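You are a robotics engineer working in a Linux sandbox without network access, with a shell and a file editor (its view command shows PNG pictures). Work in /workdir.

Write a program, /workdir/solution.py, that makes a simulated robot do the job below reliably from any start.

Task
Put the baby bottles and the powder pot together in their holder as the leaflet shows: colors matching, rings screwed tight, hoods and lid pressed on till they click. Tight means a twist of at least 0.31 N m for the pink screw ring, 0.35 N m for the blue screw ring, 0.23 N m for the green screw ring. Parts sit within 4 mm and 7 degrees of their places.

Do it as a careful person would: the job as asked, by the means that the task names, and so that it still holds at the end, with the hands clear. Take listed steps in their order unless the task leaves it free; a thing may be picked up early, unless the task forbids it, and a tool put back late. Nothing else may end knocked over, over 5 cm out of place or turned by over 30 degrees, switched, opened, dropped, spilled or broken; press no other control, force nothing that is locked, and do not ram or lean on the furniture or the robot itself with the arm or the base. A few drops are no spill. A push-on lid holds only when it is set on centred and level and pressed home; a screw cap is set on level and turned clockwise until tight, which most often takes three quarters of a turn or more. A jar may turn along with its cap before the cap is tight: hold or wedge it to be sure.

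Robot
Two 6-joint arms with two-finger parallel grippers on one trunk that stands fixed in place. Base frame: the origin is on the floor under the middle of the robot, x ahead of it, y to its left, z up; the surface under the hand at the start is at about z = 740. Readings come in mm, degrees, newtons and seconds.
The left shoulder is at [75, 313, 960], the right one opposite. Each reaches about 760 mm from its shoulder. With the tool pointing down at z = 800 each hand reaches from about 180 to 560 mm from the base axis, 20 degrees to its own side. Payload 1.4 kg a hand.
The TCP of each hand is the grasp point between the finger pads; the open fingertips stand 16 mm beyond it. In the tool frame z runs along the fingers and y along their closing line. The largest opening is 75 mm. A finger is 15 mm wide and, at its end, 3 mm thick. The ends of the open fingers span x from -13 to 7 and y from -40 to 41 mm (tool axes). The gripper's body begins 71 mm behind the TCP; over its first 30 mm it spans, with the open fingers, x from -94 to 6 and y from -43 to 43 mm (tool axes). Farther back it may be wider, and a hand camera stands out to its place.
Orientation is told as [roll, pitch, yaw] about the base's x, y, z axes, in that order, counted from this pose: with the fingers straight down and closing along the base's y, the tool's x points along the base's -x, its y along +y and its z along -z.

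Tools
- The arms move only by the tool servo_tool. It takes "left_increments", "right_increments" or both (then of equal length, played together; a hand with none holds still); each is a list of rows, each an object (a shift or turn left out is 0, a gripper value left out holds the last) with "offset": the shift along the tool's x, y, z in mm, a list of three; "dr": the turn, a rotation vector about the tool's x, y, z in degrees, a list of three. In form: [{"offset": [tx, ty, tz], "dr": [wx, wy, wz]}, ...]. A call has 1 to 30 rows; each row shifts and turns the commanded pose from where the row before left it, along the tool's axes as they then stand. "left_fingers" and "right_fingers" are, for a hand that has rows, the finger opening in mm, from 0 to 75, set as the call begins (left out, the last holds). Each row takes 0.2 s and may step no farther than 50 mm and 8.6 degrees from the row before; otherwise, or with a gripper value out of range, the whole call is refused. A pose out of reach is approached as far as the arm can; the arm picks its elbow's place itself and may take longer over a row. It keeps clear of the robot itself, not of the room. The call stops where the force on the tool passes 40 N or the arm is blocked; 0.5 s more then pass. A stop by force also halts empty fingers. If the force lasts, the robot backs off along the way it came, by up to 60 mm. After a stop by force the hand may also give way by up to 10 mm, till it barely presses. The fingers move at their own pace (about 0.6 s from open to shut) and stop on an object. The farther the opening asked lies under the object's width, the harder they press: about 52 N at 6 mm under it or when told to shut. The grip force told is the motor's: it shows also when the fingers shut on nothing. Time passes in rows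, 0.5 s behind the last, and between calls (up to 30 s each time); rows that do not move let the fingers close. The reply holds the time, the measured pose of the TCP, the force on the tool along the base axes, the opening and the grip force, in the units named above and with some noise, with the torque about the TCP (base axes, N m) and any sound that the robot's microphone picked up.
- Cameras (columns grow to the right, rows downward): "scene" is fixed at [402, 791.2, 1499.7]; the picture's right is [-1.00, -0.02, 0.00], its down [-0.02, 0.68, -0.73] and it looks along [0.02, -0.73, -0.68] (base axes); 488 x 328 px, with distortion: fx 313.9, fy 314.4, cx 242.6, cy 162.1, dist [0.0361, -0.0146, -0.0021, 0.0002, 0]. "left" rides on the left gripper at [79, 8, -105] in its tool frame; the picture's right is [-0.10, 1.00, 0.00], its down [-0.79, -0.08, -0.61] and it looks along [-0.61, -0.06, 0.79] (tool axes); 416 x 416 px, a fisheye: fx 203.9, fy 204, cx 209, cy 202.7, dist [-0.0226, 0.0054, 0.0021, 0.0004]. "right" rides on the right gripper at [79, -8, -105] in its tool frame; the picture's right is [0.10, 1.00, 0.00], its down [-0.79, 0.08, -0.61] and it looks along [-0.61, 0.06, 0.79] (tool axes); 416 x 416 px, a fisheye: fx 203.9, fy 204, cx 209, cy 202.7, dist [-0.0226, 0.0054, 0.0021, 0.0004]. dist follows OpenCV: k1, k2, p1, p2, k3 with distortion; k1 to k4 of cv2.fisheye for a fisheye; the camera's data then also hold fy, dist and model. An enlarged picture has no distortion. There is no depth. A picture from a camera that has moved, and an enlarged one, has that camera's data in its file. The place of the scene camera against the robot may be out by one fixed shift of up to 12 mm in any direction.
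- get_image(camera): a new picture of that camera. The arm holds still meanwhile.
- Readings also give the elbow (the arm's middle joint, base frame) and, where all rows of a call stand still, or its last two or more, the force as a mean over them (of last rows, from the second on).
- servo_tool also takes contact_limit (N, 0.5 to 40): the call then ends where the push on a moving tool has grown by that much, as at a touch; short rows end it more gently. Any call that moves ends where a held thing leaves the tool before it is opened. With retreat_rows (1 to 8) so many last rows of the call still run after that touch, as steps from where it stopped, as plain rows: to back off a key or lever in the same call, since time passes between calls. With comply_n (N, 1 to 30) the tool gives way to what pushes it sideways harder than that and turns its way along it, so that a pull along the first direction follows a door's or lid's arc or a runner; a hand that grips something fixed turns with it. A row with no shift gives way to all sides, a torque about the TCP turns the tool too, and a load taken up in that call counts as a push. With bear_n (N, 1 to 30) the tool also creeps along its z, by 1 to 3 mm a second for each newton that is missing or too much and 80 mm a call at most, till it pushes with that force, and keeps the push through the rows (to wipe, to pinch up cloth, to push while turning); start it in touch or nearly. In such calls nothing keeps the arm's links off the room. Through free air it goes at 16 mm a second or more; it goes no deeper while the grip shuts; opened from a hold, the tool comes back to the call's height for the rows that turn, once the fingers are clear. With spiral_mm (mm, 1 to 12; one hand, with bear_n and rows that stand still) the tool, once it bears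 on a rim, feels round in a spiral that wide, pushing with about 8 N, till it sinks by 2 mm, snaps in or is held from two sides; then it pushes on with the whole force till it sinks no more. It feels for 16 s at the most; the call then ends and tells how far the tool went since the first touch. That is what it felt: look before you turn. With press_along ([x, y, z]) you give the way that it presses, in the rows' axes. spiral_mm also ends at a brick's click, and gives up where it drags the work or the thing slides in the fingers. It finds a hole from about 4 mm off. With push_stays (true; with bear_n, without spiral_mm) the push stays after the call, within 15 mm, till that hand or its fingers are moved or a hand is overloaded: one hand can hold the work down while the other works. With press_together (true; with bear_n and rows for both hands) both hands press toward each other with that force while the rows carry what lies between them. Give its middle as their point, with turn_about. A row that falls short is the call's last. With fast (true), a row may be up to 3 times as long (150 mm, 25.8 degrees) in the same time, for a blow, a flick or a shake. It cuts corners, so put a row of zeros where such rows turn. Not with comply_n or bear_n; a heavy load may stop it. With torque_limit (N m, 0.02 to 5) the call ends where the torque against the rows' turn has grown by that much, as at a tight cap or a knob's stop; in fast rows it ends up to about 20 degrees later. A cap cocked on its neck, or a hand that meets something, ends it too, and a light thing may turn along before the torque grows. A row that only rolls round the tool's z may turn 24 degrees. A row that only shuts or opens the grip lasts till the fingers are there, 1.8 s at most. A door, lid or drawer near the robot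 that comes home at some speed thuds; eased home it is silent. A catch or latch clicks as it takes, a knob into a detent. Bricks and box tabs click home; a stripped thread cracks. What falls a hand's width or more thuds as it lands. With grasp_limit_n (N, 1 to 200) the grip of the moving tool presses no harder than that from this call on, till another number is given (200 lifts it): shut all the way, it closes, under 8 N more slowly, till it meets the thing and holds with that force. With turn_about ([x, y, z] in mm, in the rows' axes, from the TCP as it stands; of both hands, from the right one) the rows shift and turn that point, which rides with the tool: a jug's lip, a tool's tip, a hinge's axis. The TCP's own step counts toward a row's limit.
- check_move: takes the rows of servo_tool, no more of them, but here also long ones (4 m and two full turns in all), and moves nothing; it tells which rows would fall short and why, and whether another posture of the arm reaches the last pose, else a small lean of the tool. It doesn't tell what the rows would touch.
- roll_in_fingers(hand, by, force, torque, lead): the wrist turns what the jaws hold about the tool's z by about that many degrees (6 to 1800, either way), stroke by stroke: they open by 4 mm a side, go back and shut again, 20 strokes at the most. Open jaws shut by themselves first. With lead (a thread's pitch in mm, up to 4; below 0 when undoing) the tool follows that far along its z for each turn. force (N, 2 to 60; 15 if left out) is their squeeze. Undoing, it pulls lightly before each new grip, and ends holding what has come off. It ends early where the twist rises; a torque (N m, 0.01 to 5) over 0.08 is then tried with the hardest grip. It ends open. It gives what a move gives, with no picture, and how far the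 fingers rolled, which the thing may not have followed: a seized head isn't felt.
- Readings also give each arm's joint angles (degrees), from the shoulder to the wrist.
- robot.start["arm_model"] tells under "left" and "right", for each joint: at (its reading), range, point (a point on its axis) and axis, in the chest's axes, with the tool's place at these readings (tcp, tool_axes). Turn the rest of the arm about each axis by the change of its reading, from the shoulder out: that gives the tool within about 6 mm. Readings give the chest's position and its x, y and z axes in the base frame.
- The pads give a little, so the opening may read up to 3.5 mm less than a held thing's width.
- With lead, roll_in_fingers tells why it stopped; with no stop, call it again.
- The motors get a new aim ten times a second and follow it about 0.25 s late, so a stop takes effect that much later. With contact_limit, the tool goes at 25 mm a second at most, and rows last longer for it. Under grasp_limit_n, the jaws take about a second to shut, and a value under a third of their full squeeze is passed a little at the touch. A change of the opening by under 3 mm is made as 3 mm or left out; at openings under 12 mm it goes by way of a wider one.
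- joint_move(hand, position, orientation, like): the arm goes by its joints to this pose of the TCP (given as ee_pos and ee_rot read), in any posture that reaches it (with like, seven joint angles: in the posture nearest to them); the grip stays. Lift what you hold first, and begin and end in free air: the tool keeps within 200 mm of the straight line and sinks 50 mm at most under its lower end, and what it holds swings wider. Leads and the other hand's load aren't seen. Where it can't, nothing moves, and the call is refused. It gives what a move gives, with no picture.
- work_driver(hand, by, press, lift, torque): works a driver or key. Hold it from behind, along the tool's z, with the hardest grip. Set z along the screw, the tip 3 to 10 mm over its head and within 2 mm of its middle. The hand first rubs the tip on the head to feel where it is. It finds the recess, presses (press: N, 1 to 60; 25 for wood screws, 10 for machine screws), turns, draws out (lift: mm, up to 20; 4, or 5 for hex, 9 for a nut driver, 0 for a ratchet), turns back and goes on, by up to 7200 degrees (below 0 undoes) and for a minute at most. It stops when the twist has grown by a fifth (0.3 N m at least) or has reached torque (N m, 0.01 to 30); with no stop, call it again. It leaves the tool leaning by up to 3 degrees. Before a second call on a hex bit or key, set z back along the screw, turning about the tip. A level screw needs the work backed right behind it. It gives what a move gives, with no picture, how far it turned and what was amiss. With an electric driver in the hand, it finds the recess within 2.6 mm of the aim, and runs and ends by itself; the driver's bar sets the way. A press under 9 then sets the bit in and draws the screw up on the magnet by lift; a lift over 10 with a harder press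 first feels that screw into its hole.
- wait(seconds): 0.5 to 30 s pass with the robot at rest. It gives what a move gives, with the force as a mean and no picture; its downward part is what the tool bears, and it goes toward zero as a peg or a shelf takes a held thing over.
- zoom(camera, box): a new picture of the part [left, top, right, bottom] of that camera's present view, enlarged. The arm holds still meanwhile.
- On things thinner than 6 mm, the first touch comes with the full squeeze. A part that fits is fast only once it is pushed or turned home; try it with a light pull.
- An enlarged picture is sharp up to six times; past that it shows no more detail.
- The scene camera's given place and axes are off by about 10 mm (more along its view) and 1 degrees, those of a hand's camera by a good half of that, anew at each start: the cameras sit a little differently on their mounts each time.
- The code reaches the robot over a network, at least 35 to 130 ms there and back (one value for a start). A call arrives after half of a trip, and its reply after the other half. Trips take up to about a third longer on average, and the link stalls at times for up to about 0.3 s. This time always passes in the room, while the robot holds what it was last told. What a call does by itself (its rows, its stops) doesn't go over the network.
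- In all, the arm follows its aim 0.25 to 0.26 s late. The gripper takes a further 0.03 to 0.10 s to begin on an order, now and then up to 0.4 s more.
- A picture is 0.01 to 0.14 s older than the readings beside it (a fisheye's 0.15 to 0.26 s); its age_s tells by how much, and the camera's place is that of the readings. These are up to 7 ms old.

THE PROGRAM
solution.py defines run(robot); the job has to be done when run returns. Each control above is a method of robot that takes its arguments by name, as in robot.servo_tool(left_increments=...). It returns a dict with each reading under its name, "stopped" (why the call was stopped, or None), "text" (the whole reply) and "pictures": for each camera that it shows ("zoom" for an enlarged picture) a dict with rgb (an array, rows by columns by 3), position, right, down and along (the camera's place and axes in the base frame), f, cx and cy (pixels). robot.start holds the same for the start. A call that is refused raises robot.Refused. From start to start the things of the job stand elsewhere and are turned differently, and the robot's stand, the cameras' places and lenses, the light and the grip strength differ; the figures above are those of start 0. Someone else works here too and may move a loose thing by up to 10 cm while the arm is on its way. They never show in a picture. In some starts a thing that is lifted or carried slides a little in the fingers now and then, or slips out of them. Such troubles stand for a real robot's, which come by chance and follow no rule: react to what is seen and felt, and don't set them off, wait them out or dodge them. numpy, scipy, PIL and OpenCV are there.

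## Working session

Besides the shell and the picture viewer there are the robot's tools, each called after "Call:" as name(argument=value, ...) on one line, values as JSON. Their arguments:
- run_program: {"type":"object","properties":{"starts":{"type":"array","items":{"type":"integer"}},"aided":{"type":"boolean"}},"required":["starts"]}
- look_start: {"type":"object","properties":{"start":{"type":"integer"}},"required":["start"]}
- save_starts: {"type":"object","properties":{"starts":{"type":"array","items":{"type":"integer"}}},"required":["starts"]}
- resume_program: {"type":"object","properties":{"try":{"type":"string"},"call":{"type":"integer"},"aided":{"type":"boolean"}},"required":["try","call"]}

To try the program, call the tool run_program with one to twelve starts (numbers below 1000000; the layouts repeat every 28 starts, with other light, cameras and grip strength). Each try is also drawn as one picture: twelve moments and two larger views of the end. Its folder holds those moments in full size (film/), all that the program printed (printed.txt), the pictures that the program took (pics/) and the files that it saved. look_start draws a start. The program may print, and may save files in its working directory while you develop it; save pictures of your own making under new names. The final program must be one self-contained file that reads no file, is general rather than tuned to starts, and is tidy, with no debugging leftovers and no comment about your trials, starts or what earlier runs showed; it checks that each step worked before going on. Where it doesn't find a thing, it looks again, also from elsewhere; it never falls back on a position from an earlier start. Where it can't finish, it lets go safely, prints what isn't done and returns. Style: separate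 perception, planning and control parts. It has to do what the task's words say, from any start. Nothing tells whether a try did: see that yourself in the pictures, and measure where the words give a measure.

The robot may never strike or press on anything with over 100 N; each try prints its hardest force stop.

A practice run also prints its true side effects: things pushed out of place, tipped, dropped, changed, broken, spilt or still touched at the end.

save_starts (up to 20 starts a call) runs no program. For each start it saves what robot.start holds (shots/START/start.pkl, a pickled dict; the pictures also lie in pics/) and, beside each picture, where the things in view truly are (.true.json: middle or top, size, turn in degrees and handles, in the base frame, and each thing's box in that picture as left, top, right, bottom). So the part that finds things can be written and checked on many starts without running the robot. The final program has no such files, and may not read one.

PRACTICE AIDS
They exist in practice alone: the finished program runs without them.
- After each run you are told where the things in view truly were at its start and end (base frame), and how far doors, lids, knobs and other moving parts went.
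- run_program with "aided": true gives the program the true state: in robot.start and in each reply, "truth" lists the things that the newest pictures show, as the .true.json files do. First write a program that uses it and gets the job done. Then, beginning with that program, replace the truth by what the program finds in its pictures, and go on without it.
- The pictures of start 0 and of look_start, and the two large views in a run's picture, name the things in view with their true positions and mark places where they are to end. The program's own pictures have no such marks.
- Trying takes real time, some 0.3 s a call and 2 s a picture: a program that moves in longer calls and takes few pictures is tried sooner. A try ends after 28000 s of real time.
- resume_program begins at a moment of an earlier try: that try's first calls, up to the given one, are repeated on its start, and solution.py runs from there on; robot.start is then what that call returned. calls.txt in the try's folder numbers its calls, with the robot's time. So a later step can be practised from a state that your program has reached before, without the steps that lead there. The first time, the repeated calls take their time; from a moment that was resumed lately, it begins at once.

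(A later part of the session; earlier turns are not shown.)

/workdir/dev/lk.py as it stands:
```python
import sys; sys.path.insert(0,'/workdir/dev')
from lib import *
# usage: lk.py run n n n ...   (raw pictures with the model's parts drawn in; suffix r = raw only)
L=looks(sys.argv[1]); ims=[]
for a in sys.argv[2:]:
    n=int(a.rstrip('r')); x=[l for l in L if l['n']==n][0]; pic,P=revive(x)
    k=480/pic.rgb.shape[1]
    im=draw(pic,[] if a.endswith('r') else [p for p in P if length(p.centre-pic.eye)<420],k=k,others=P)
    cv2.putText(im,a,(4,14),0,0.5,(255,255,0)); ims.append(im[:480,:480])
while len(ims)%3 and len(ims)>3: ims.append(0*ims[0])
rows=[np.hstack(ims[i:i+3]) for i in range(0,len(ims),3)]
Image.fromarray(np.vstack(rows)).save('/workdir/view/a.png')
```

```bash
cd /workdir && grep -v "fit_parts.*'well', 'well'" runs/028_start20/log.txt | cut -c1-230 | head -120
```

```text
 290.4 #171  === step, cpu 1
 290.4 #171  take R Carry(right amber teat@[ 384.7 -436.   748. ]/0 lean 0 -> seat [ 388. -165.  873.] lean 0 cost 1.2)
 294.7 #175    ~ judge pic1 Sight 0.93 amber teat@[ 386.1 -434.8  749.9]/0 d[1.5 1.2 1.9] [rubber teat [389.0, -434.0, 758.0] yaw 12.0 tilt 0 z[740.0, 776.0]]
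 299.5 #178    centre [-1.2  1.4 -1.2] -> [ 1.1 -0.5  0.8] 2
 302.7 #179    . r 6 grasp_limit_n=10 right_fingers=0 T[ 384.8 -434.3  759.4] yaw -40 lean 0 F [-0.75, 0.29, 0.7] M [-0.01, 0.01, -0.01] w 21.8   
 305.4 #181    MISHAP the fingers did not get hold of it
 305.4 #181  let_go
 305.4 #181  === step, cpu 1
 305.4 #181  take R Carry(right amber teat@[ 386.1 -434.8  748. ]/0 lean 0 -> seat [ 388. -165.  873.] lean 0 cost 1.2)
 306.6 #184    ~ judge pic3 Sight 0.94 amber teat@[ 385.5 -435.8  750.1]/0 d[-0.6 -1.   2.1] [rubber teat [389.0, -434.0, 758.0] yaw 12.0 tilt 0 z[740.0, 776.0]]
 308.7 #185    centre [-1.2  0.8 -1.7] -> [-1.2  0.8 -1.7] 0
 311.7 #186    . r 6 grasp_limit_n=10 right_fingers=0 T[ 384.4 -435.7  759.5] yaw -40 lean 0 F [0.44, -0.09, 0.4] M [0.01, 0.05, -0.04] w 22.7   
 313.2 #187    take -> True 
 313.2 #187  seat R blue well@[ 387.8 -164.7  768. ]/0
 313.2 #187    sight_seat R blue well@[ 387.8 -164.7  768. ]/0
 316.9 #189      look_at_held R
 316.9 #190        ~ fit_tilted pic5 amber teat@[ 438.7 -163.7  925.6]/6 d[-2.4  2.   6.8] score 0.69 [rubber teat [445.0, -165.0, 927.0] yaw 12.0 tilt 0 z[909.0, 945.0]]
 316.9 #190        look_at_held -> None inside [ 1.3  0.1 10.6] axis [ 11.  -1. -99.]
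 316.9 #191      ~ fit_parts pic6 ['bottle', 'vent'] Fit q0.86 s0.98 d[ 1.3 -0.1  0.6]
 316.9 #191      sight_seat -> (T[ 391.1 -166.2  876. ] yaw -34 lean -6, [ 389.1 -164.8  865.6]) 
 316.9 #191    lower_on R T[ 391.1 -166.2  876. ] yaw -34 lean -6 [ 389.1 -164.8  865.6]
 320.9 #193      centre [ -0.5  -0.5 -16.5] -> [ -0.5  -0.5 -16.5] 0
 323.2 #194      . r 5 contact_limit=16 T[ 390.5 -165.5  884.1] yaw -34 lean -7 F [1.2, -0.1, 4.9] M [-0.05, -0.08, 0.03] w 26.2   
 323.2 #194      look_at_held R
 323.2 #195        ~ fit_tilted pic7 amber teat@[ 386.9 -163.2  885.8]/5 d[-1.6  0.9  4.1] score 0.65 [rubber teat [394.0, -165.0, 883.0] yaw 15.0 tilt 2 z[865.0, 902.0]]
 323.2 #195        look_at_held -> None inside [ 2.8 -0.1  6.6] axis [ 21.  -1. -98.]
 323.2 #195      lower_on -> 12.26 
 324.5 #196    sight_seat R blue well@[ 387.8 -164.7  768. ]/0
 326.1 #198      look_at_held R
 326.1 #199        ~ fit_tilted pic9 amber teat@[ 387.2 -212.6  917.9]/1 d[-0.6  0.6  1.9] score 0.60 [rubber teat [396.0, -215.0, 912.0] yaw 15.0 tilt 7 z[891.0, 933.0]]
 326.1 #199        look_at_held -> None inside [3.9 0.2 4.9] axis [ 22.  -2. -97.]
 326.1 #200      ~ fit_parts pic10 ['bottle', 'vent'] Fit q0.91 s0.96 d[0.9 0.1 0.3]
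 326.1 #200      sight_seat -> (T[ 392.  -168.3  869.2] yaw -35 lean -13, [ 388.  -165.5  865.3]) 
 326.1 #200    lower_on R T[ 392.  -168.3  869.2] yaw -35 lean -13 [ 388.  -165.5  865.3]
 333.6 #205      centre [  1.3  -1.5 -24.2] -> [  4.7  -2.8 -19. ] 3
 335.8 #206      . r 6 contact_limit=16 T[ 387.9 -165.5  885. ] yaw -35 lean -14 F [-1.3, -0.7, 8.0] M [-0.04, -0.08, 0.01] w 26.2   
 335.8 #206      look_at_held R
 335.8 #207        ~ fit_tilted pic11 amber teat@[ 382.9 -162.   890.1]/1 d[-1.1  0.7  0.9] score 0.66 [rubber teat [391.0, -164.0, 885.0] yaw 12.0 tilt 6 z[864.0, 905.0]]
 335.8 #207        look_at_held -> None inside [5.2 0.1 4.4] axis [ 24.  -2. -97.]
 335.8 #207      lower_on -> 16.80 
 337.0 #208    sight_seat R blue well@[ 387.1 -165.5  768. ]/0
 338.6 #210      look_at_held R
 338.6 #211        ~ fit_tilted pic13 amber teat@[ 386.4 -217.   909.1]/1 d[ 1.3 -1.  -2.9] score 0.63 [rubber teat [394.0, -219.0, 905.0] yaw 14.0 tilt 6 z[884.0, 925.0]]
 338.6 #211        look_at_held -> None inside [2.9 0.  6.8] axis [ 25.  -2. -97.]
 338.6 #212      ~ fit_parts pic14 ['bottle', 'vent'] Fit q0.69 s0.96 d[-0.4 -0.1  2.3]
 338.6 #212      sight_seat -> (T[ 389.7 -167.7  873.2] yaw -34 lean -14, [ 385.9 -165.3  867.3]) 
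 338.6 #212    lower_on R T[ 389.7 -167.7  873.2] yaw -34 lean -14 [ 385.9 -165.3  867.3]
 346.8 #217      centre [  1.   -1.  -21.2] -> [  1.6  -1.9 -13.4] 3
 348.5 #218      . r 5 contact_limit=16 T[ 387.8 -164.9  884.6] yaw -34 lean -15 F [2.3, -0.1, 8.4] M [-0.07, -0.06, 0.01] w 26.2   
 348.5 #218      look_at_held R
 348.5 #219        ~ fit_tilted pic15 amber teat@[ 383.9 -162.1  885.5]/1 d[-0.2  0.3 -1.3] score 0.70 [rubber teat [390.0, -163.0, 884.0] yaw 12.0 tilt 3 z[864.0, 903.0]]
 348.5 #219        look_at_held -> None inside [2.6 0.1 8. ] axis [ 28.  -1. -96.]
 348.5 #219      lower_on -> 10.17 
 349.8 #220    MISHAP it does not go into its place
 349.8 #220  let_go
 349.8 #220  === step, cpu 5
 349.8 #220  take R Carry(right amber teat@[ 384.1 -162.5  886.8]/1 lean 0 -> seat [ 386. -165.  873.] lean 0 cost 1.3)
 353.6 #222    take -> False 
 353.6 #222  === step, cpu 6
 353.6 #222  take R Carry(right amber teat@[ 378.5 -164.5  941.5]/16 lean 13 -> seat [ 388. -165.  873.] lean -2 cost 1.3)
 355.9 #224    take -> False 
 355.9 #224  === step, cpu 7
 355.9 #224  take R Carry(right amber teat@[ 370.1 -165.9  997. ]/29 lean 22 -> seat [ 389. -166.  873.] lean -7 cost 1.5)
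 358.3 #226    take -> False 
 358.3 #226  === step, cpu 7
 358.3 #226  take R Carry(right amber teat@[ 361.1 -167.2 1060.1]/38 lean 36 -> seat [ 390. -166.  873.] lean -2 cost 1.9)
 360.4 #228    take -> False 
 360.4 #228  === step, cpu 8
 360.4 #228  take R Carry(right amber teat@[ 351.8 -169.2 1122.2]/53 lean 45 -> seat [ 390. -166.  873.] lean -7 cost 2.3)
 362.3 #230    take -> False 
 362.3 #230  === step, cpu 8
 362.3 #230  take R Carry(right amber teat@[ 338.2 -170.5 1184.2]/62 lean 57 -> seat [ 390. -166.  873.] lean -5 cost 3.0)
 364.2 #232    take -> False 
 364.2 #232  === step, cpu 8
 364.2 #232  take R Carry(right amber teat@[ 325.8 -172.  1244.9]/74 lean 55 -> seat [ 390. -166.  873.] lean -12 cost 5.8)
 366.3 #234    take -> False 
 366.3 #234  === step, cpu 9
 366.3 #234  take R Carry(right amber teat@[ 320.6 -571.1  748. ]/0 lean 0 -> seat [ 392. -246.  873.] lean 0 cost 1.2)
 372.8 #237    ~ judge pic24 Sight 0.77 amber teat@[ 318.  -575.1  750.5]/0 d[-2.6 -4.1  2.5] [rubber teat [321.0, -574.0, 758.0] yaw -122.0 tilt 0 z[740.0, 776.0]]
 376.0 #239    . r 4  T[ 324.  -584.3  782.2] yaw -49 lean 2 F [0.6, -0.9, 1.7] M [0.05, 0.02, -0.02] w 26.2  stopped in row 1 (right hand): the force on the tool passed its limit at 40 N (the readings are from after the stop); th
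 379.6 #242    centre [ -4.2   7.5 -17.3] -> [ -0.9   0.1 -22.6] 4
 381.4 #243    . r 6 grasp_limit_n=10 right_fingers=0 T[ 318.5 -575.   784.5] yaw -49 lean 0 F [0.45, -0.41, -0.03] M [-0.03, 0.0, -0.02] w 26.2   {'stops so far': '1, the hardest at 40 N'}
 382.9 #244    take -> True 
 382.9 #244  seat R green well@[ 391.9 -246.1  768. ]/0
 382.9 #244    sight_seat R green well@[ 391.9 -246.1  768. ]/0
 386.9 #246      look_at_held R
 386.9 #247        ~ fit_tilted pic26 amber teat@[ 443.3 -248.4  919.5]/1 d[-3.4 -0.9  4.3] score 0.15 [rubber teat [451.0, -248.0, 948.0] yaw -3.0 tilt 2 z[930.0, 967.0]]
 386.9 #247        ~ fit_tilted pic26 amber teat@[ 442.3 -240.5  950.5]/4 d[-4.3  6.9 35.2] score 0.40 [rubber teat [451.0, -248.0, 948.0] yaw -3.0 tilt 2 z[930.0, 967.0]]
 386.9 #247        ~ fit_tilted pic26 amber teat@[ 442.7 -240.5  947.5]/18 d[-7.4 11.1 31.7] score 0.50 [rubber teat [451.0, -248.0, 948.0] yaw -3.0 tilt 2 z[930.0, 967.0]]
 386.9 #247        ~ fit_tilted pic26 amber teat@[ 442.  -243.9  950. ]/25 d[-1.1 -0.6 34.1] score 0.62 [rubber teat [451.0, -248.0, 948.0] yaw -3.0 tilt 2 z[930.0, 967.0]]
 386.9 #247        ~ fit_tilted pic26 amber teat@[ 447.  -251.9  931.8]/28 d[-6.9  4.3 14.1] score 0.41 [rubber teat [451.0, -248.0, 948.0] yaw -3.0 tilt 2 z[930.0, 967.0]]
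 386.9 #247        ~ fit_tilted pic26 amber teat@[ 443.4 -244.5  944.9]/32 d[ 4.1 -5.7 26.9] score 0.65 [rubber teat [451.0, -248.0, 948.0] yaw -3.0 tilt 2 z[930.0, 967.0]]
 386.9 #247        look_at_held -> None inside [ 8.9 -0.1 11.1] axis [-52.  -3. -86.]
 386.9 #248      ~ fit_parts pic27 ['bottle', 'vent'] Fit q0.91 s0.98 d[-1.7  1.4  0.3]
 386.9 #248      sight_seat -> (T[ 392.1 -245.4  879.4] yaw -34 lean 31, [ 390.3 -244.7  865.3]) 
 386.9 #248    lower_on R T[ 392.1 -245.4  879.4] yaw -34 lean 31 [ 390.3 -244.7  865.3]
 395.9 #253      centre [ -6.2   0.8 -20.5] -> [ -4.9   3.1 -19.8] 3
 398.0 #254      . r 6 contact_limit=16 T[ 407.2 -249.5  899.8] yaw -35 lean 35 F [-1.7, -0.1, 13.4] M [-0.01, 0.19, 0.0] w 26.2   {'stops so far': '1, the hardest at 40 N'}
 398.0 #254      look_at_held R
 398.0 #255        ~ fit_tilted pic28 amber teat@[ 404.1 -247.   895.8]/2 d[-1.8  2.   2.2] score 0.56 [rubber teat [412.0, -250.0, 901.0] yaw 15.0 tilt 33 z[873.0, 930.0]]
 398.0 #255        ~ fit_tilted pic28 amber teat@[ 403.9 -246.7  895.8]/2 d[-2.   2.3  2.2] score 0.57 [rubber teat [412.0, -250.0, 901.0] yaw 15.0 tilt 33 z[873.0, 930.0]]
 398.0 #255        ~ fit_tilted pic28 amber teat@[ 405.5 -247.2  895.9]/17 d[-0.5  1.8  3.5] score 0.49 [rubber teat [412.0, -250.0, 901.0] yaw 15.0 tilt 33 z[873.0, 930.0]]
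 398.0 #255        ~ fit_tilted pic28 amber teat@[ 408.5 -250.2  891.9]/3 d[ 2.4 -1.1 -2.9] score 0.62 [rubber teat [412.0, -250.0, 901.0] yaw 15.0 tilt 33 z[873.0, 930.0]]
 398.0 #255        ~ fit_tilted pic28 amber teat@[ 406.8 -248.3  892.7]/29 d[0.6 0.9 1.8] score 0.52 [rubber teat [412.0, -250.0, 901.0] yaw 15.0 tilt 33 z[873.0, 930.0]]
 398.0 #255        ~ fit_tilted pic28 amber teat@[ 401.4 -245.5  894.8]/24 d[-5.1  3.9 -1.4] score 0.49 [rubber teat [412.0, -250.0, 901.0] yaw 15.0 tilt 33 z[873.0, 930.0]]
 398.0 #255        look_at_held -> None inside [9.9 0.2 7.7] axis [-54.  -1. -84.]
 398.0 #255      lower_on -> 22.50 
 399.7 #256    sight_seat R green well@[ 391.9 -246.1  768. ]/0
 400.9 #258      ~ review pic29 moved ['amber teat [  6. -18. -57.]'] gone []
 400.9 #258      look_at_held R
 400.9 #259        ~ fit_tilted pic30 amber teat@[ 437.8 -273.2  907.4]/2 d[ 3.1 -2.8 -3.2] score 0.59 [rubber teat [442.0, -273.0, 914.0] yaw 15.0 tilt 30 z[886.0, 942.0]]
 400.9 #259        ~ fit_tilted pic30 amber teat@[ 433.  -269.3  912.2]/8 d[-1.7  1.1  1.6] score 0.57 [rubber teat [442.0, -273.0, 914.0] yaw 15.0 tilt 30 z[886.0, 942.0]]
 400.9 #259        ~ fit_tilted pic30 amber teat@[ 433.  -269.2  912.3]/8 d[-1.4  1.   3.4] score 0.58 [rubber teat [442.0, -273.0, 914.0] yaw 15.0 tilt 30 z[886.0, 942.0]]
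 400.9 #259        ~ fit_tilted pic30 amber teat@[ 438.6 -273.5  906.6]/2 d[ 3.1 -2.6 -5.7] score 0.62 [rubber teat [442.0, -273.0, 914.0] yaw 15.0 tilt 30 z[886.0, 942.0]]
 400.9 #259        ~ fit_tilted pic30 amber teat@[ 438.3 -272.   908.8]/29 d[ 3.9 -1.8  2.2] score 0.44 [rubber teat [442.0, -273.0, 914.0] yaw 15.0 tilt 30 z[886.0, 942.0]]
 400.9 #259        ~ fit_tilted pic30 amber teat@[ 436.8 -271.8  907. ]/18 d[ 0.2 -0.2 -7.1] score 0.46 [rubber teat [442.0, -273.0, 914.0] yaw 15.0 tilt 30 z[886.0, 942.0]]
 400.9 #259        look_at_held -> None inside [ 7.8 -0.3 12.8] axis [-50.   0. -86.]
 400.9 #260      ~ fit_parts pic31 ['bottle', 'vent'] Fit q0.77 s0.77 d[-1.4  1.3 -0.4]
 400.9 #260      sight_seat -> (T[ 391.6 -245.   879.6] yaw -30 lean 30, [ 391.3 -245.1  864.6]) 
 400.9 #260    lower_on R T[ 391.6 -245.   879.6] yaw -30 lean 30 [ 391.3 -245.1  864.6]
```

```bash
cd /workdir && export OMP_NUM_THREADS=1; python3 dev/lk.py 028 5r 7r 9r 11r 15r 26r; cat exp/common.py | head -110
```

```text
import pickle,json
np.set_printoptions(precision=2,suppress=True,linewidth=200)
def things(s):
    seen={}
    for c in ('scene','left','right'):
        for t in json.load(open(f'/workdir/shots/{s%28}/pics/000_{c}.true.json'))['things']:
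            seen[(t['name'],tuple(t['centre']))]=t
    return list(seen.values())
class Exp:
    def __init__(s,robot,start):
        st=pickle.load(open(f'/workdir/shots/{start}/start.pkl','rb')); s.lens=st['pictures']
        first=robot.start; fresh=first['time']<0.01
        if not fresh: robot.start=st
        s.b=b=Body(robot); s.L=[]; s.robot=robot
        if not fresh:
            r=b.call('get_image',camera='scene')
            if 'left_ee_pos' not in r: b.call('wait',seconds=0.5)
            for h,a in b.arms.items(): a.command=read_pose(b.reply,h)
        cal,parts=pickle.load(open(f'/workdir/dev/stock{start}.pkl','rb'))
        s.parts=[Part(*p) for p in parts]; s.T=things(start)
        d=[]
        for p in s.parts:
            for t in s.T:
                if p.kind in('ring','hood') and p.colour in t['name'] and p.kind in t['name']: d.append(p.centre-t['centre'])
        s.gauge=flat(np.median(d,0)); print('gauge',s.gauge)
        for h,a in b.arms.items():
            a.model.errors,a.model.mount=cal[h]; a.model.errors[12:15]-=s.gauge
        for p in s.parts: p.pose=shifted(p.pose,-s.gauge)
    def at(s,name,near=None):
        l=[t for t in s.T if name in t['name']]
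        if near is not None: l.sort(key=lambda t:length(np.array(t['centre'][:2])-near))
        return np.array(l[0]['centre'],float)
    def show(s,h,tag):
        a=s.b.arms[h]; r=s.b.reply; T=a.tool
        print('%-10s t=%.1f'%(tag,r['time']),T[:3,3].round(1),'z',T[:3,2].round(3),'F',r.get(h+'_mean force',r[h+'_ft_force']),'M',r[h+'_ft_torque'],'w',a.opening,r[h+'_grasp_force'],(r.get('stopped') or '')[:60],{k:v for k,v in r.items() if not k.startswith(('left_','right_','chest','right joints','left joints')) and k not in('stopped','text','time','truth','pictures')})
    def line(s,h,T,speed=30,**o):
        a=s.b.arms[h]; q=a.model.joints(blend(a.tool,T,np.linspace(0,1,6)[1:]))
        assert joint_room(q).min()>-1,(q,T)
        return s.b.move({h:q},speed,**o)
    def go(s,h,T,speed=36,**o):
        a=s.b.arms[h]; q=a.model.joints(T); assert joint_room(q)>-1,(q,T)
        return s.b.move({h:[q]},speed,**o)
    def hold(s,h,n=2,**o):
        return s.b.play({h:s.b.arms[h].command[None].repeat(n,0)},**o)
    def fingers(s,h,w,n=3,**o):
        s.hold(h,n,**{h+'_fingers':w},**o)
    def nudge(s,h,point,local=np.zeros(3),tol=0.7):
        a=s.b.arms[h]
        for k in range(5):
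            now=apply(a.tool,local); e=(point-now)[:2]
            if length(e)<tol: break
            J=jacobian(h,a.q,apply(forward(h,a.q),local))[:2,3:5]
            dq=np.zeros(6); dq[3:5]=np.linalg.solve(J,e)
            way=np.sign(dq)*(np.abs(dq)>0.12)
            aim=np.where(way!=0,a.q+dq+a.droop+a.trail*way,a.aim); q0=a.q
            s.b.play({h:forward(h,aim)[None]},{h:way})
            print('    nudge',e,dq[3:5],(a.q-q0))
    def pic(s,h,tag,box=None):
        a=s.b.arms[h]
        r=s.b.call('zoom',camera=h,box=box) if box else s.b.call('get_image',camera=h)
        d=r['pictures']['zoom' if box else h]
        s.L.append(dict(h=h,tag=tag,pic=d,q=a.q,slack=a.slack,w=a.opening,truth=r.get('truth'),errors=a.model.errors,mount=a.model.mount,tint=a.tint)); pickle.dump(s.L,open('log.pkl','wb'))
        return r
    def truth(s,*names):
        r=s.b.call('get_image',camera='scene'); s.tell(r,*names)
    def tell(s,r,*names):
        T=r.get('truth') or []
        if isinstance(T,dict): T=T.get('things',T)
        for t in T:
            if any(n in t['name'] for n in names): print('     *',t['name'],t['centre'],'yaw',t['yaw'],'tilt',t['tilt'])
    def down(s,h,p,yaw=None,lean=0):
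        if yaw is None: yaw=heading(p-arm_base(h))
        return pose(p,tool_rotation(yaw,lean))
    def resync(s,h):
        a=s.b.arms[h]; r=s.b.reply; T=read_pose(r,h); q0=a.q
        r=s.b.call('joint_move',hand=h,position=r[h+'_ee_pos'],orientation=r[h+'_ee_rot'],like=r[h+'_joint angles']); a.command=T
        print('   resync',a.q-q0,r['time'])
    def pick(s,h,p,w=75,yaw=None,lean=0,grip=30,up=60,top=960):
        T=s.down(h,p,yaw,lean); a=s.b.arms[h]
        s.go(h,shifted(T,(top-p[2])*Z),**{h+'_fingers':w})
        s.line(h,shifted(T,up*Z)); s.line(h,T,15); s.nudge(h,p); s.show(h,'at')
        s.fingers(h,0,6,grasp_limit_n=grip); s.show(h,'shut')
        s.line(h,shifted(T,(top-p[2])*Z)); s.show(h,'lifted')
    def part(s,kind,colour=None,near=None):
        l=[p for p in s.parts if p.kind==kind and colour in(None,p.colour)]
        if near is not None: l.sort(key=lambda p:length(p.centre[:2]-near))
        return l[0]
    def look(s,h,p,tag,tilt=0,spread=(8,8,1),others=()):
        a=s.b.arms[h]; cam=a.tool@a.model.mount
        lens=Lens(s.lens[h]); mid=apply(p.pose,p.shape.height/2*Z); c=lens.project(apply(inverse(cam),mid))
        half=int(np.clip(204*(max(p.shape.radius,p.shape.height/2)+25)/length(mid-cam[:3,3]),45,130))
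        c=np.clip(c,half,416-half).astype(int)
        r=s.pic(h,tag,[int(c[0]-half),int(c[1]-half),int(c[0]+half),int(c[1]+half)])
        f=fit_shape(Picture(r['pictures']['zoom'],a),p.shape,p.colour,p.pose,8,spread,tilt,others)
        s.L[-1].update(kind=p.kind,colour=p.colour,guess=p.pose,fit=f.pose)
        print('   look',tag,'q %.2f'%f.quality,(apply(f.pose,p.shape.centre)).round(1),f.pose[:3,2],'moved',(apply(f.pose,p.shape.centre)-p.centre).round(1))
        return f.pose
    def yaws(e):
        T=e.b.call('get_image',camera='scene')['truth']; d={t['name']:t for t in T}
        r,b,H=d.get('blue screw ring'),d.get('blue baby bottle'),d['bottle holder']
        if r and b: print('      ring',r['centre'],r['yaw'],r['tilt'],'bottle',b['yaw'],b['tilt'],'rel',(b['yaw']-r['yaw'])%360,'holder',H['centre'],H['yaw'])
    def regrip(e,h,W,rel,grip=40):
        a=e.b.arms[h]; e.resync(h); e.fingers(h,66); yaw0=heading(W-arm_base(h))
        Ts=np.array([e.down(h,W,y) for y in np.linspace(yaw0+wrap(heading(-a.tool[:3,0])-yaw0),yaw0+rel,12)])
        e.b.move({h:a.model.joints(Ts)},48); e.fingers(h,0,5,grasp_limit_n=grip); e.show(h,'grip')
```

View /workdir/view/a.png

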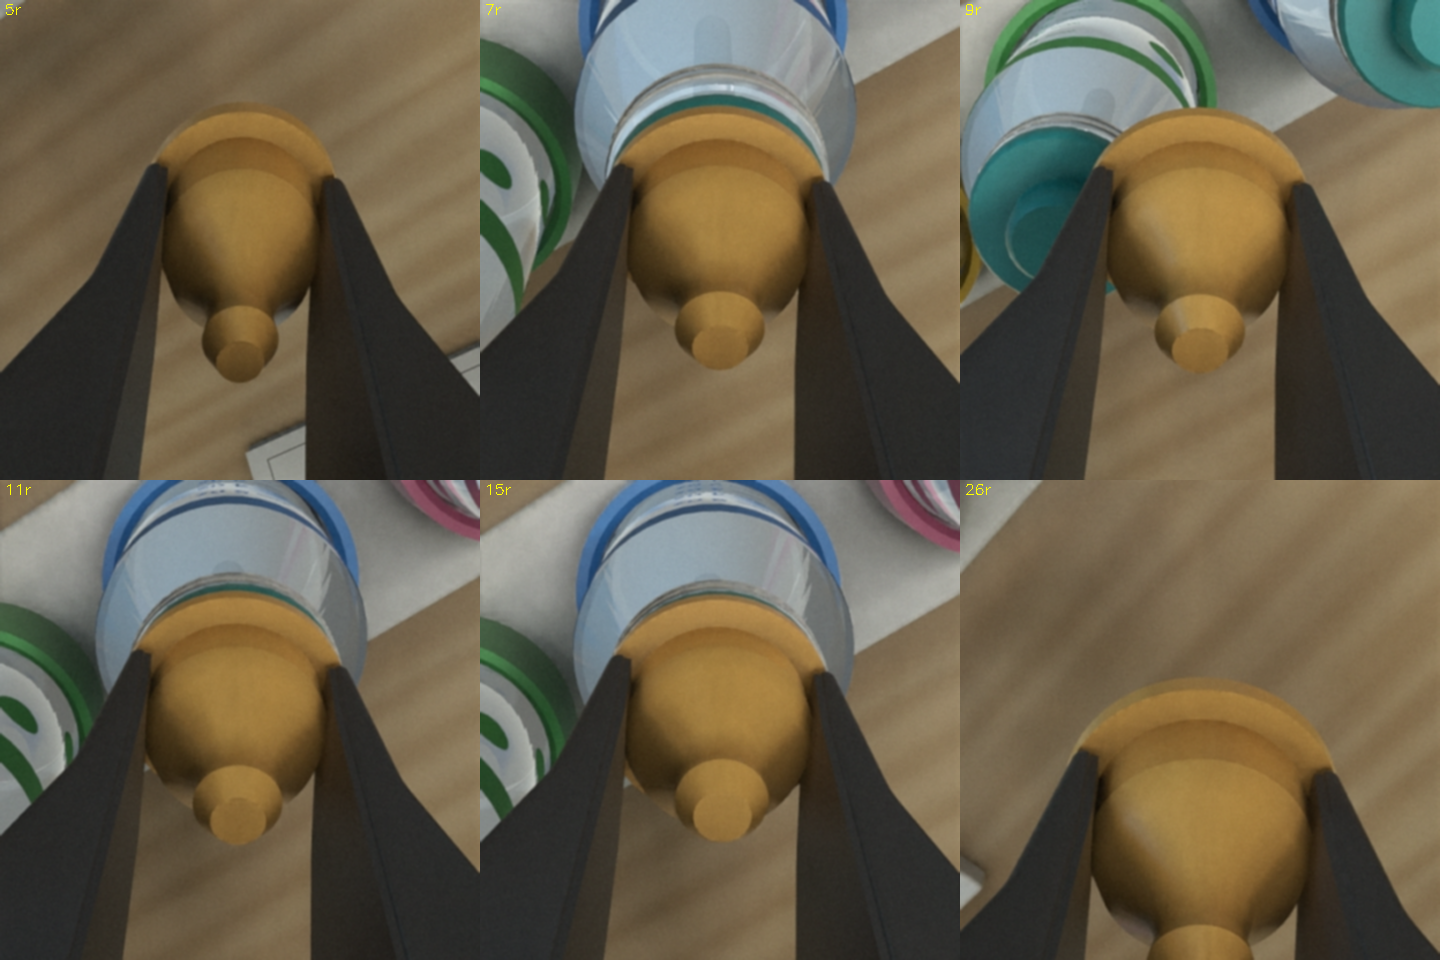

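```bash
cd /workdir && grep -v "fit_parts.*'well', 'well'" runs/028_start20/log.txt | sed "s/{'stops so far[^}]*}//" | cut -c1-230 > /tmp/l.txt; n=$(grep -n "take . Carry(.* ring" /tmp/l.txt | head -1 | cut -d: -f1); sed -n "$n,+105p" /tmp/l.txt
```

```text
 638.9 #441  take R Carry(right blue ring@[ 303.4 -446.5  755. ]/0 lean 0 -> seat [ 387. -166.  864.] lean 0 cost 0.0)
 643.5 #444    ~ judge pic89 Sight 0.81 blue ring@[ 304.3 -446.2  757.5]/0 d[0.8 0.3 2.5] [blue screw ring [308.0, -444.0, 751.0] yaw 37.0 tilt 0 z[740.0, 761.0]]
 645.8 #445    centre [-1.3 -1.2  0.7] -> [-1.3 -1.2  0.7] 0
 648.0 #446    . r 6 grasp_limit_n=45 right_fingers=0 T[ 305.7 -445.   759. ] yaw -30 lean 0 F [0.5, 0.35, 2.6] M [-0.08, 0.04, 0.01] w 51.5   
 649.5 #447    take -> True 
 649.5 #447  seat R blue well@[ 390.  -165.3  768. ]/0
 649.5 #447    sight_seat R blue well@[ 390.  -165.3  768. ]/0
 653.0 #449      look_at_held R
 653.0 #450        ~ fit_tilted pic91 blue ring@[ 416.6 -212.3  938. ]/1 d[ 0.6 -0.1 -1.5] score 0.93 [blue screw ring [420.0, -212.0, 933.0] yaw 37.0 tilt 0 z[922.0, 944.0]]
 653.0 #450        look_at_held -> None inside [-0.2  0.1 18. ] axis [   1.    1. -100.]
 653.0 #451      ~ fit_parts pic92 ['bottle', 'vent', 'teat'] Fit q0.54 s1.00 d[-1.   0.3  2.4]
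 653.0 #451      sight_seat -> (T[ 387.4 -164.9  876.1] yaw -30 lean -1, [ 387.5 -164.7  858.1]) 
 653.0 #451    lower_on R T[ 387.4 -164.9  876.1] yaw -30 lean -1 [ 387.5 -164.7  858.1]
 660.1 #455      centre [ -1.    1.  -16.2] -> [ -0.    0.  -14.1] 2
 661.8 #456      . r 5 contact_limit=16 T[ 387.8 -164.8  879.3] yaw -29 lean 0 F [-0.1, 0.8, 1.5] M [-0.03, 0.01, 0.02] w 51.5   
 663.5 #457      . r 6 bear_n=5 press_along= T[ 388.1 -164.3  874.4] yaw -29 lean 0 F [0.45, -0.06, 3.65] M [-0.15, -0.01, -0.02] w 51.5   
 663.5 #457      lower_on -> -1.67 
 667.0 #461    ~ fit_parts pic93 ['ring'] Fit q0.82 s0.89 d[-1.2  1.4  8.7]
 667.0 #461    ~ fit_tilted pic93 blue ring@[ 387.3 -163.7  873. ]/0 d[-1.2  1.4  8.7] score 0.81 [blue screw ring [391.0, -163.0, 866.0] yaw 37.0 tilt 0 z[856.0, 877.0]]
 667.0 #461  === step, cpu 31
 667.0 #461  tighten blue ring@[ 388.6 -165.   864.3]/0
 672.8 #464    ~ fit_parts pic95 ['ring'] Fit q0.81 s0.87 d[ 2.1 -0.5  4.8]
 672.8 #464    ~ fit_tilted pic95 blue ring@[ 387.4 -165.4  873.1]/0 d[ 2.1 -0.5  4.8] score 0.80 [blue screw ring [391.0, -163.0, 866.0] yaw 37.0 tilt 0 z[856.0, 877.0]]
 676.0 #466    screw R arr(19, 4, 4)
 678.4 #467      . r 6 grasp_limit_n=45 right_fingers=0 T[ 388.  -166.5  868. ] yaw 129 lean 10 F [-0.15, -0.32, 1.42] M [0.02, 0.03, -0.02] w 51.2   
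 684.9 #468      . r 30 bear_n=12 press_along= T[ 387.7 -164.1  864.8] yaw -48 lean 11 F [-0.1, -0.5, 12.7] M [-0.2, 0.24, 0.07] w 51.2   
 686.9 #470      screw -> 3.22 
 692.6 #471    screw R arr(19, 4, 4)
 695.0 #472      . r 6 grasp_limit_n=45 right_fingers=0 T[ 391.3 -166.3  871.1] yaw 130 lean 10 F [0.54, 0.18, -0.3] M [0.0, -0.01, 0.0] w 51.5   
 701.6 #473      . r 30 bear_n=12 press_along= T[ 386.  -164.7  868.2] yaw -48 lean 11 F [0.3, -0.2, 11.5] M [-0.19, 0.24, 0.04] w 51.5   
 703.5 #475      screw -> 2.93 
 709.3 #476    screw R arr(19, 4, 4)
 711.5 #477      . r 6 grasp_limit_n=45 right_fingers=0 T[ 390.3 -166.5  870.8] yaw 129 lean 10 F [0.52, 0.1, 0.02] M [0.03, 0.03, -0.02] w 51.5   
 717.8 #478      . r 29 bear_n=12 press_along= T[ 386.6 -164.8  868. ] yaw -48 lean 11 F [-1.4, -0.6, 11.3] M [-0.21, 0.25, 0.03] w 51.5   
 719.8 #480      screw -> 2.80 
 725.6 #481    screw R arr(19, 4, 4)
 727.8 #482      . r 6 grasp_limit_n=45 right_fingers=0 T[ 389.9 -167.4  870. ] yaw 130 lean 10 F [0.78, 0.17, -0.08] M [-0.02, 0.0, -0.01] w 51.5   
 734.4 #483      . r 30 bear_n=12 press_along= T[ 387.1 -165.1  868.2] yaw -48 lean 11 F [0.3, 0.4, 12.1] M [-0.3, 0.2, 0.09] w 51.5   
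 737.2 #485      screw -> 1.86 
 741.9 #486    twist R blue ring@[ 385.3 -164.9  864.3]/0 [1. 0. 0.]
 743.9 #487      . r 6 grasp_limit_n=59 right_fingers=0 T[ 387.9 -168.6  868.4] yaw 89 lean 10 F [0.76, 0.1, 0.18] M [-0.03, -0.04, -0.02] w 50.6   
 747.0 #488      . r 13 bear_n=15 press_along= T[ 388.1 -186.3  866.9] yaw 90 lean 24 F [-1.49, -0.48, 15.11] M [-0.36, 0.12, 0.05] w 50.6   
 755.0 #489      . r 25 bear_n=15 press_along= torque_limit=0.45 T[ 392.3 -184.4  866.5] yaw 46 lean 23 F [-2.2, -2.3, 13.5] M [-0.22, 0.1, 0.22] w 50.2   
 760.3 #492      twist -> 0.17 
 761.9 #493    MISHAP it took a twist of only 0.17 N m
 761.9 #493  let_go
 761.9 #493  === step, cpu 32
 761.9 #493  tighten blue ring@[ 385.3 -164.9  864.3]/0
 765.3 #496    ~ fit_parts pic97 ['ring'] Fit q0.80 s0.83 d[ 0.6 -1.8 -1.7]
 765.3 #496    ~ fit_tilted pic97 blue ring@[ 386.3 -167.1  866.6]/0 d[ 0.6 -1.8 -1.7] score 0.78 [blue screw ring [391.0, -164.0, 860.0] yaw 0.0 tilt 0 z[849.0, 871.0]]
 768.5 #498    screw R arr(19, 4, 4)
 770.7 #499      . r 6 grasp_limit_n=45 right_fingers=0 T[ 385.7 -168.   868.6] yaw 130 lean 10 F [0.53, 0.46, 1.37] M [-0.02, 0.05, -0.01] w 50.6   
 777.0 #500      . r 29 bear_n=12 press_along= T[ 389.2 -165.8  866.6] yaw -49 lean 11 F [-0.1, -0.9, 12.6] M [-0.32, 0.21, 0.06] w 50.6   
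 778.8 #502      screw -> 2.01 
 784.7 #503    screw R arr(19, 4, 4)
 786.9 #504      . r 6 grasp_limit_n=45 right_fingers=0 T[ 388.1 -168.3  870.3] yaw 130 lean 10 F [-0.17, -0.08, -0.17] M [-0.02, -0.02, -0.02] w 50.2   
 793.5 #505      . r 30 bear_n=12 press_along= T[ 387.5 -166.5  869.1] yaw -48 lean 11 F [-0.1, -0.9, 9.9] M [-0.21, 0.18, 0.05] w 50.2   
 795.4 #507      screw -> 1.19 
 801.2 #508    screw R arr(19, 4, 4)
 803.5 #509      . r 6 grasp_limit_n=45 right_fingers=0 T[ 387.9 -168.3  869.7] yaw 130 lean 10 F [0.9, 0.19, -0.2] M [0.02, -0.01, 0.0] w 50.6   
 810.2 #510      . r 30 bear_n=12 press_along= T[ 386.9 -165.7  868.3] yaw -48 lean 11 F [0.1, -0.8, 12.7] M [-0.32, 0.25, 0.14] w 50.6   
 812.1 #512      screw -> 1.33 
 817.9 #513    screw R arr(19, 4, 4)
 820.1 #514      . r 6 grasp_limit_n=45 right_fingers=0 T[ 387.9 -167.7  869. ] yaw 130 lean 10 F [0.33, 0.02, 0.02] M [0.04, -0.06, 0.04] w 50.6   
 826.6 #515      . r 30 bear_n=12 press_along= T[ 386.7 -166.6  867.9] yaw -48 lean 11 F [-2.4, -1.2, 8.4] M [-0.28, 0.19, 0.08] w 50.6   
 828.6 #517      screw -> 1.18 
 833.4 #518    twist R blue ring@[ 385.7 -165.3  864.3]/0 [1. 0. 0.]
 835.3 #519      . r 6 grasp_limit_n=59 right_fingers=0 T[ 387.7 -170.2  868.5] yaw 90 lean 10 F [1.33, 0.15, -0.17] M [-0.03, -0.05, 0.0] w 50.6   
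 838.5 #520      . r 13 bear_n=15 press_along= T[ 386.9 -188.3  866.5] yaw 90 lean 24 F [-1.08, -0.41, 14.99] M [-0.24, 0.43, 0.03] w 50.6   
 845.7 #521      . r 25 bear_n=15 press_along= torque_limit=0.45 T[ 391.8 -181.8  865.5] yaw 46 lean 24 F [-1.8, -2.1, 18.1] M [-0.17, 0.04, 0.18] w 50.2   
 851.2 #524      . r 2 right_fingers=66.0 T[ 396.4 -147.8  871.6] yaw 49 lean 10 F [-0.44, -1.18, -0.16] M [0.04, -0.02, -0.01] w 66.2 thud  
 851.2 #524      twist -> 0.24 
 852.7 #525    MISHAP it took a twist of only 0.24 N m
 852.7 #525  let_go
 852.7 #525  === step, cpu 33
 852.7 #525  tighten blue ring@[ 385.7 -165.3  864.3]/0
 856.2 #528    ~ fit_parts pic99 ['ring'] Fit q0.80 s0.83 d[ 0.5 -1.7 -1.2]
 856.2 #528    ~ fit_tilted pic99 blue ring@[ 386.1 -167.   867.1]/0 d[ 0.5 -1.7 -1.2] score 0.77 [blue screw ring [391.0, -164.0, 860.0] yaw -24.0 tilt 0 z[849.0, 871.0]]
 859.5 #530    screw R arr(19, 4, 4)
 861.6 #531      . r 6 grasp_limit_n=45 right_fingers=0 T[ 386.1 -166.6  868.5] yaw 130 lean 10 F [-0.18, 0.33, 1.12] M [-0.01, 0.03, 0.04] w 50.2   
 868.2 #532      . r 30 bear_n=12 press_along= T[ 389.9 -166.1  866.7] yaw -49 lean 12 F [0.1, -1.3, 11.5] M [-0.27, 0.24, 0.03] w 50.2   
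 870.1 #534      screw -> 1.88 
 875.9 #535    screw R arr(19, 4, 4)
 878.1 #536      . r 6 grasp_limit_n=45 right_fingers=0 T[ 387.2 -167.9  869.2] yaw 130 lean 10 F [0.4, -0.2, -0.12] M [0.05, 0.0, 0.0] w 50.6   
 884.6 #537      . r 30 bear_n=12 press_along= T[ 388.1 -166.4  867.4] yaw -49 lean 11 F [-1.9, -0.9, 8.9] M [-0.18, 0.14, 0.02] w 50.6   
 886.6 #539      screw -> 1.82 
 892.4 #540    screw R arr(19, 4, 4)
 894.6 #541      . r 6 grasp_limit_n=45 right_fingers=0 T[ 388.1 -167.2  869.7] yaw 130 lean 10 F [0.78, 0.13, -0.23] M [0.01, -0.02, 0.03] w 50.6   
 901.1 #542      . r 30 bear_n=12 press_along= T[ 386.8 -166.6  868.4] yaw -48 lean 11 F [1.2, 0.3, 9.7] M [-0.19, 0.14, 0.07] w 50.6   
 903.1 #544      screw -> 1.26 
 908.8 #545    screw R arr(19, 4, 4)
 911.2 #546      . r 6 grasp_limit_n=45 right_fingers=0 T[ 387.9 -168.1  868.7] yaw 130 lean 10 F [0.11, -0.15, -0.25] M [-0.01, -0.02, 0.0] w 50.6   
 917.8 #547      . r 30 bear_n=12 press_along= T[ 387.5 -167.   867.2] yaw -49 lean 11 F [-2.3, -0.9, 9.0] M [-0.24, 0.14, 0.03] w 50.6   
 919.7 #549      screw -> 1.49 
 924.5 #550    twist R blue ring@[ 385.5 -165.3  864.3]/0 [1. 0. 0.]
 926.4 #551      . r 6 grasp_limit_n=59 right_fingers=0 T[ 386.9 -169.5  868.3] yaw 90 lean 10 F [0.53, -0.09, -0.04] M [0.0, -0.05, -0.02] w 51.2   
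 929.6 #552      . r 13 bear_n=15 press_along= T[ 387.1 -185.3  866.1] yaw 90 lean 25 F [-1.54, -0.68, 14.59] M [-0.15, 0.27, -0.02] w 51.2   
 936.8 #553      . r 25 bear_n=15 press_along= torque_limit=0.45 T[ 396.9 -175.9  865.5] yaw 46 lean 25 F [-2.3, -1.0, 14.3] M [-0.04, -0.03, 0.19] w 50.9   
 942.9 #556      twist -> 0.28 
 944.5 #557    MISHAP it took a twist of only 0.28 N m
 944.5 #557  let_go
 944.5 #557  === step, cpu 34
 944.5 #557  tighten blue ring@[ 385.5 -165.3  864.3]/0
 947.9 #560    ~ fit_parts pic101 ['ring'] Fit q0.80 s0.83 d[ 1.8 -0.4 -1.6]
 947.9 #560    ~ fit_tilted pic101 blue ring@[ 387.8 -164.4  866.7]/0 d[ 1.8 -0.4 -1.6] score 0.79 [blue screw ring [392.0, -162.0, 860.0] yaw -55.0 tilt 0 z[849.0, 871.0]]
 951.2 #562    screw R arr(19, 4, 4)
```

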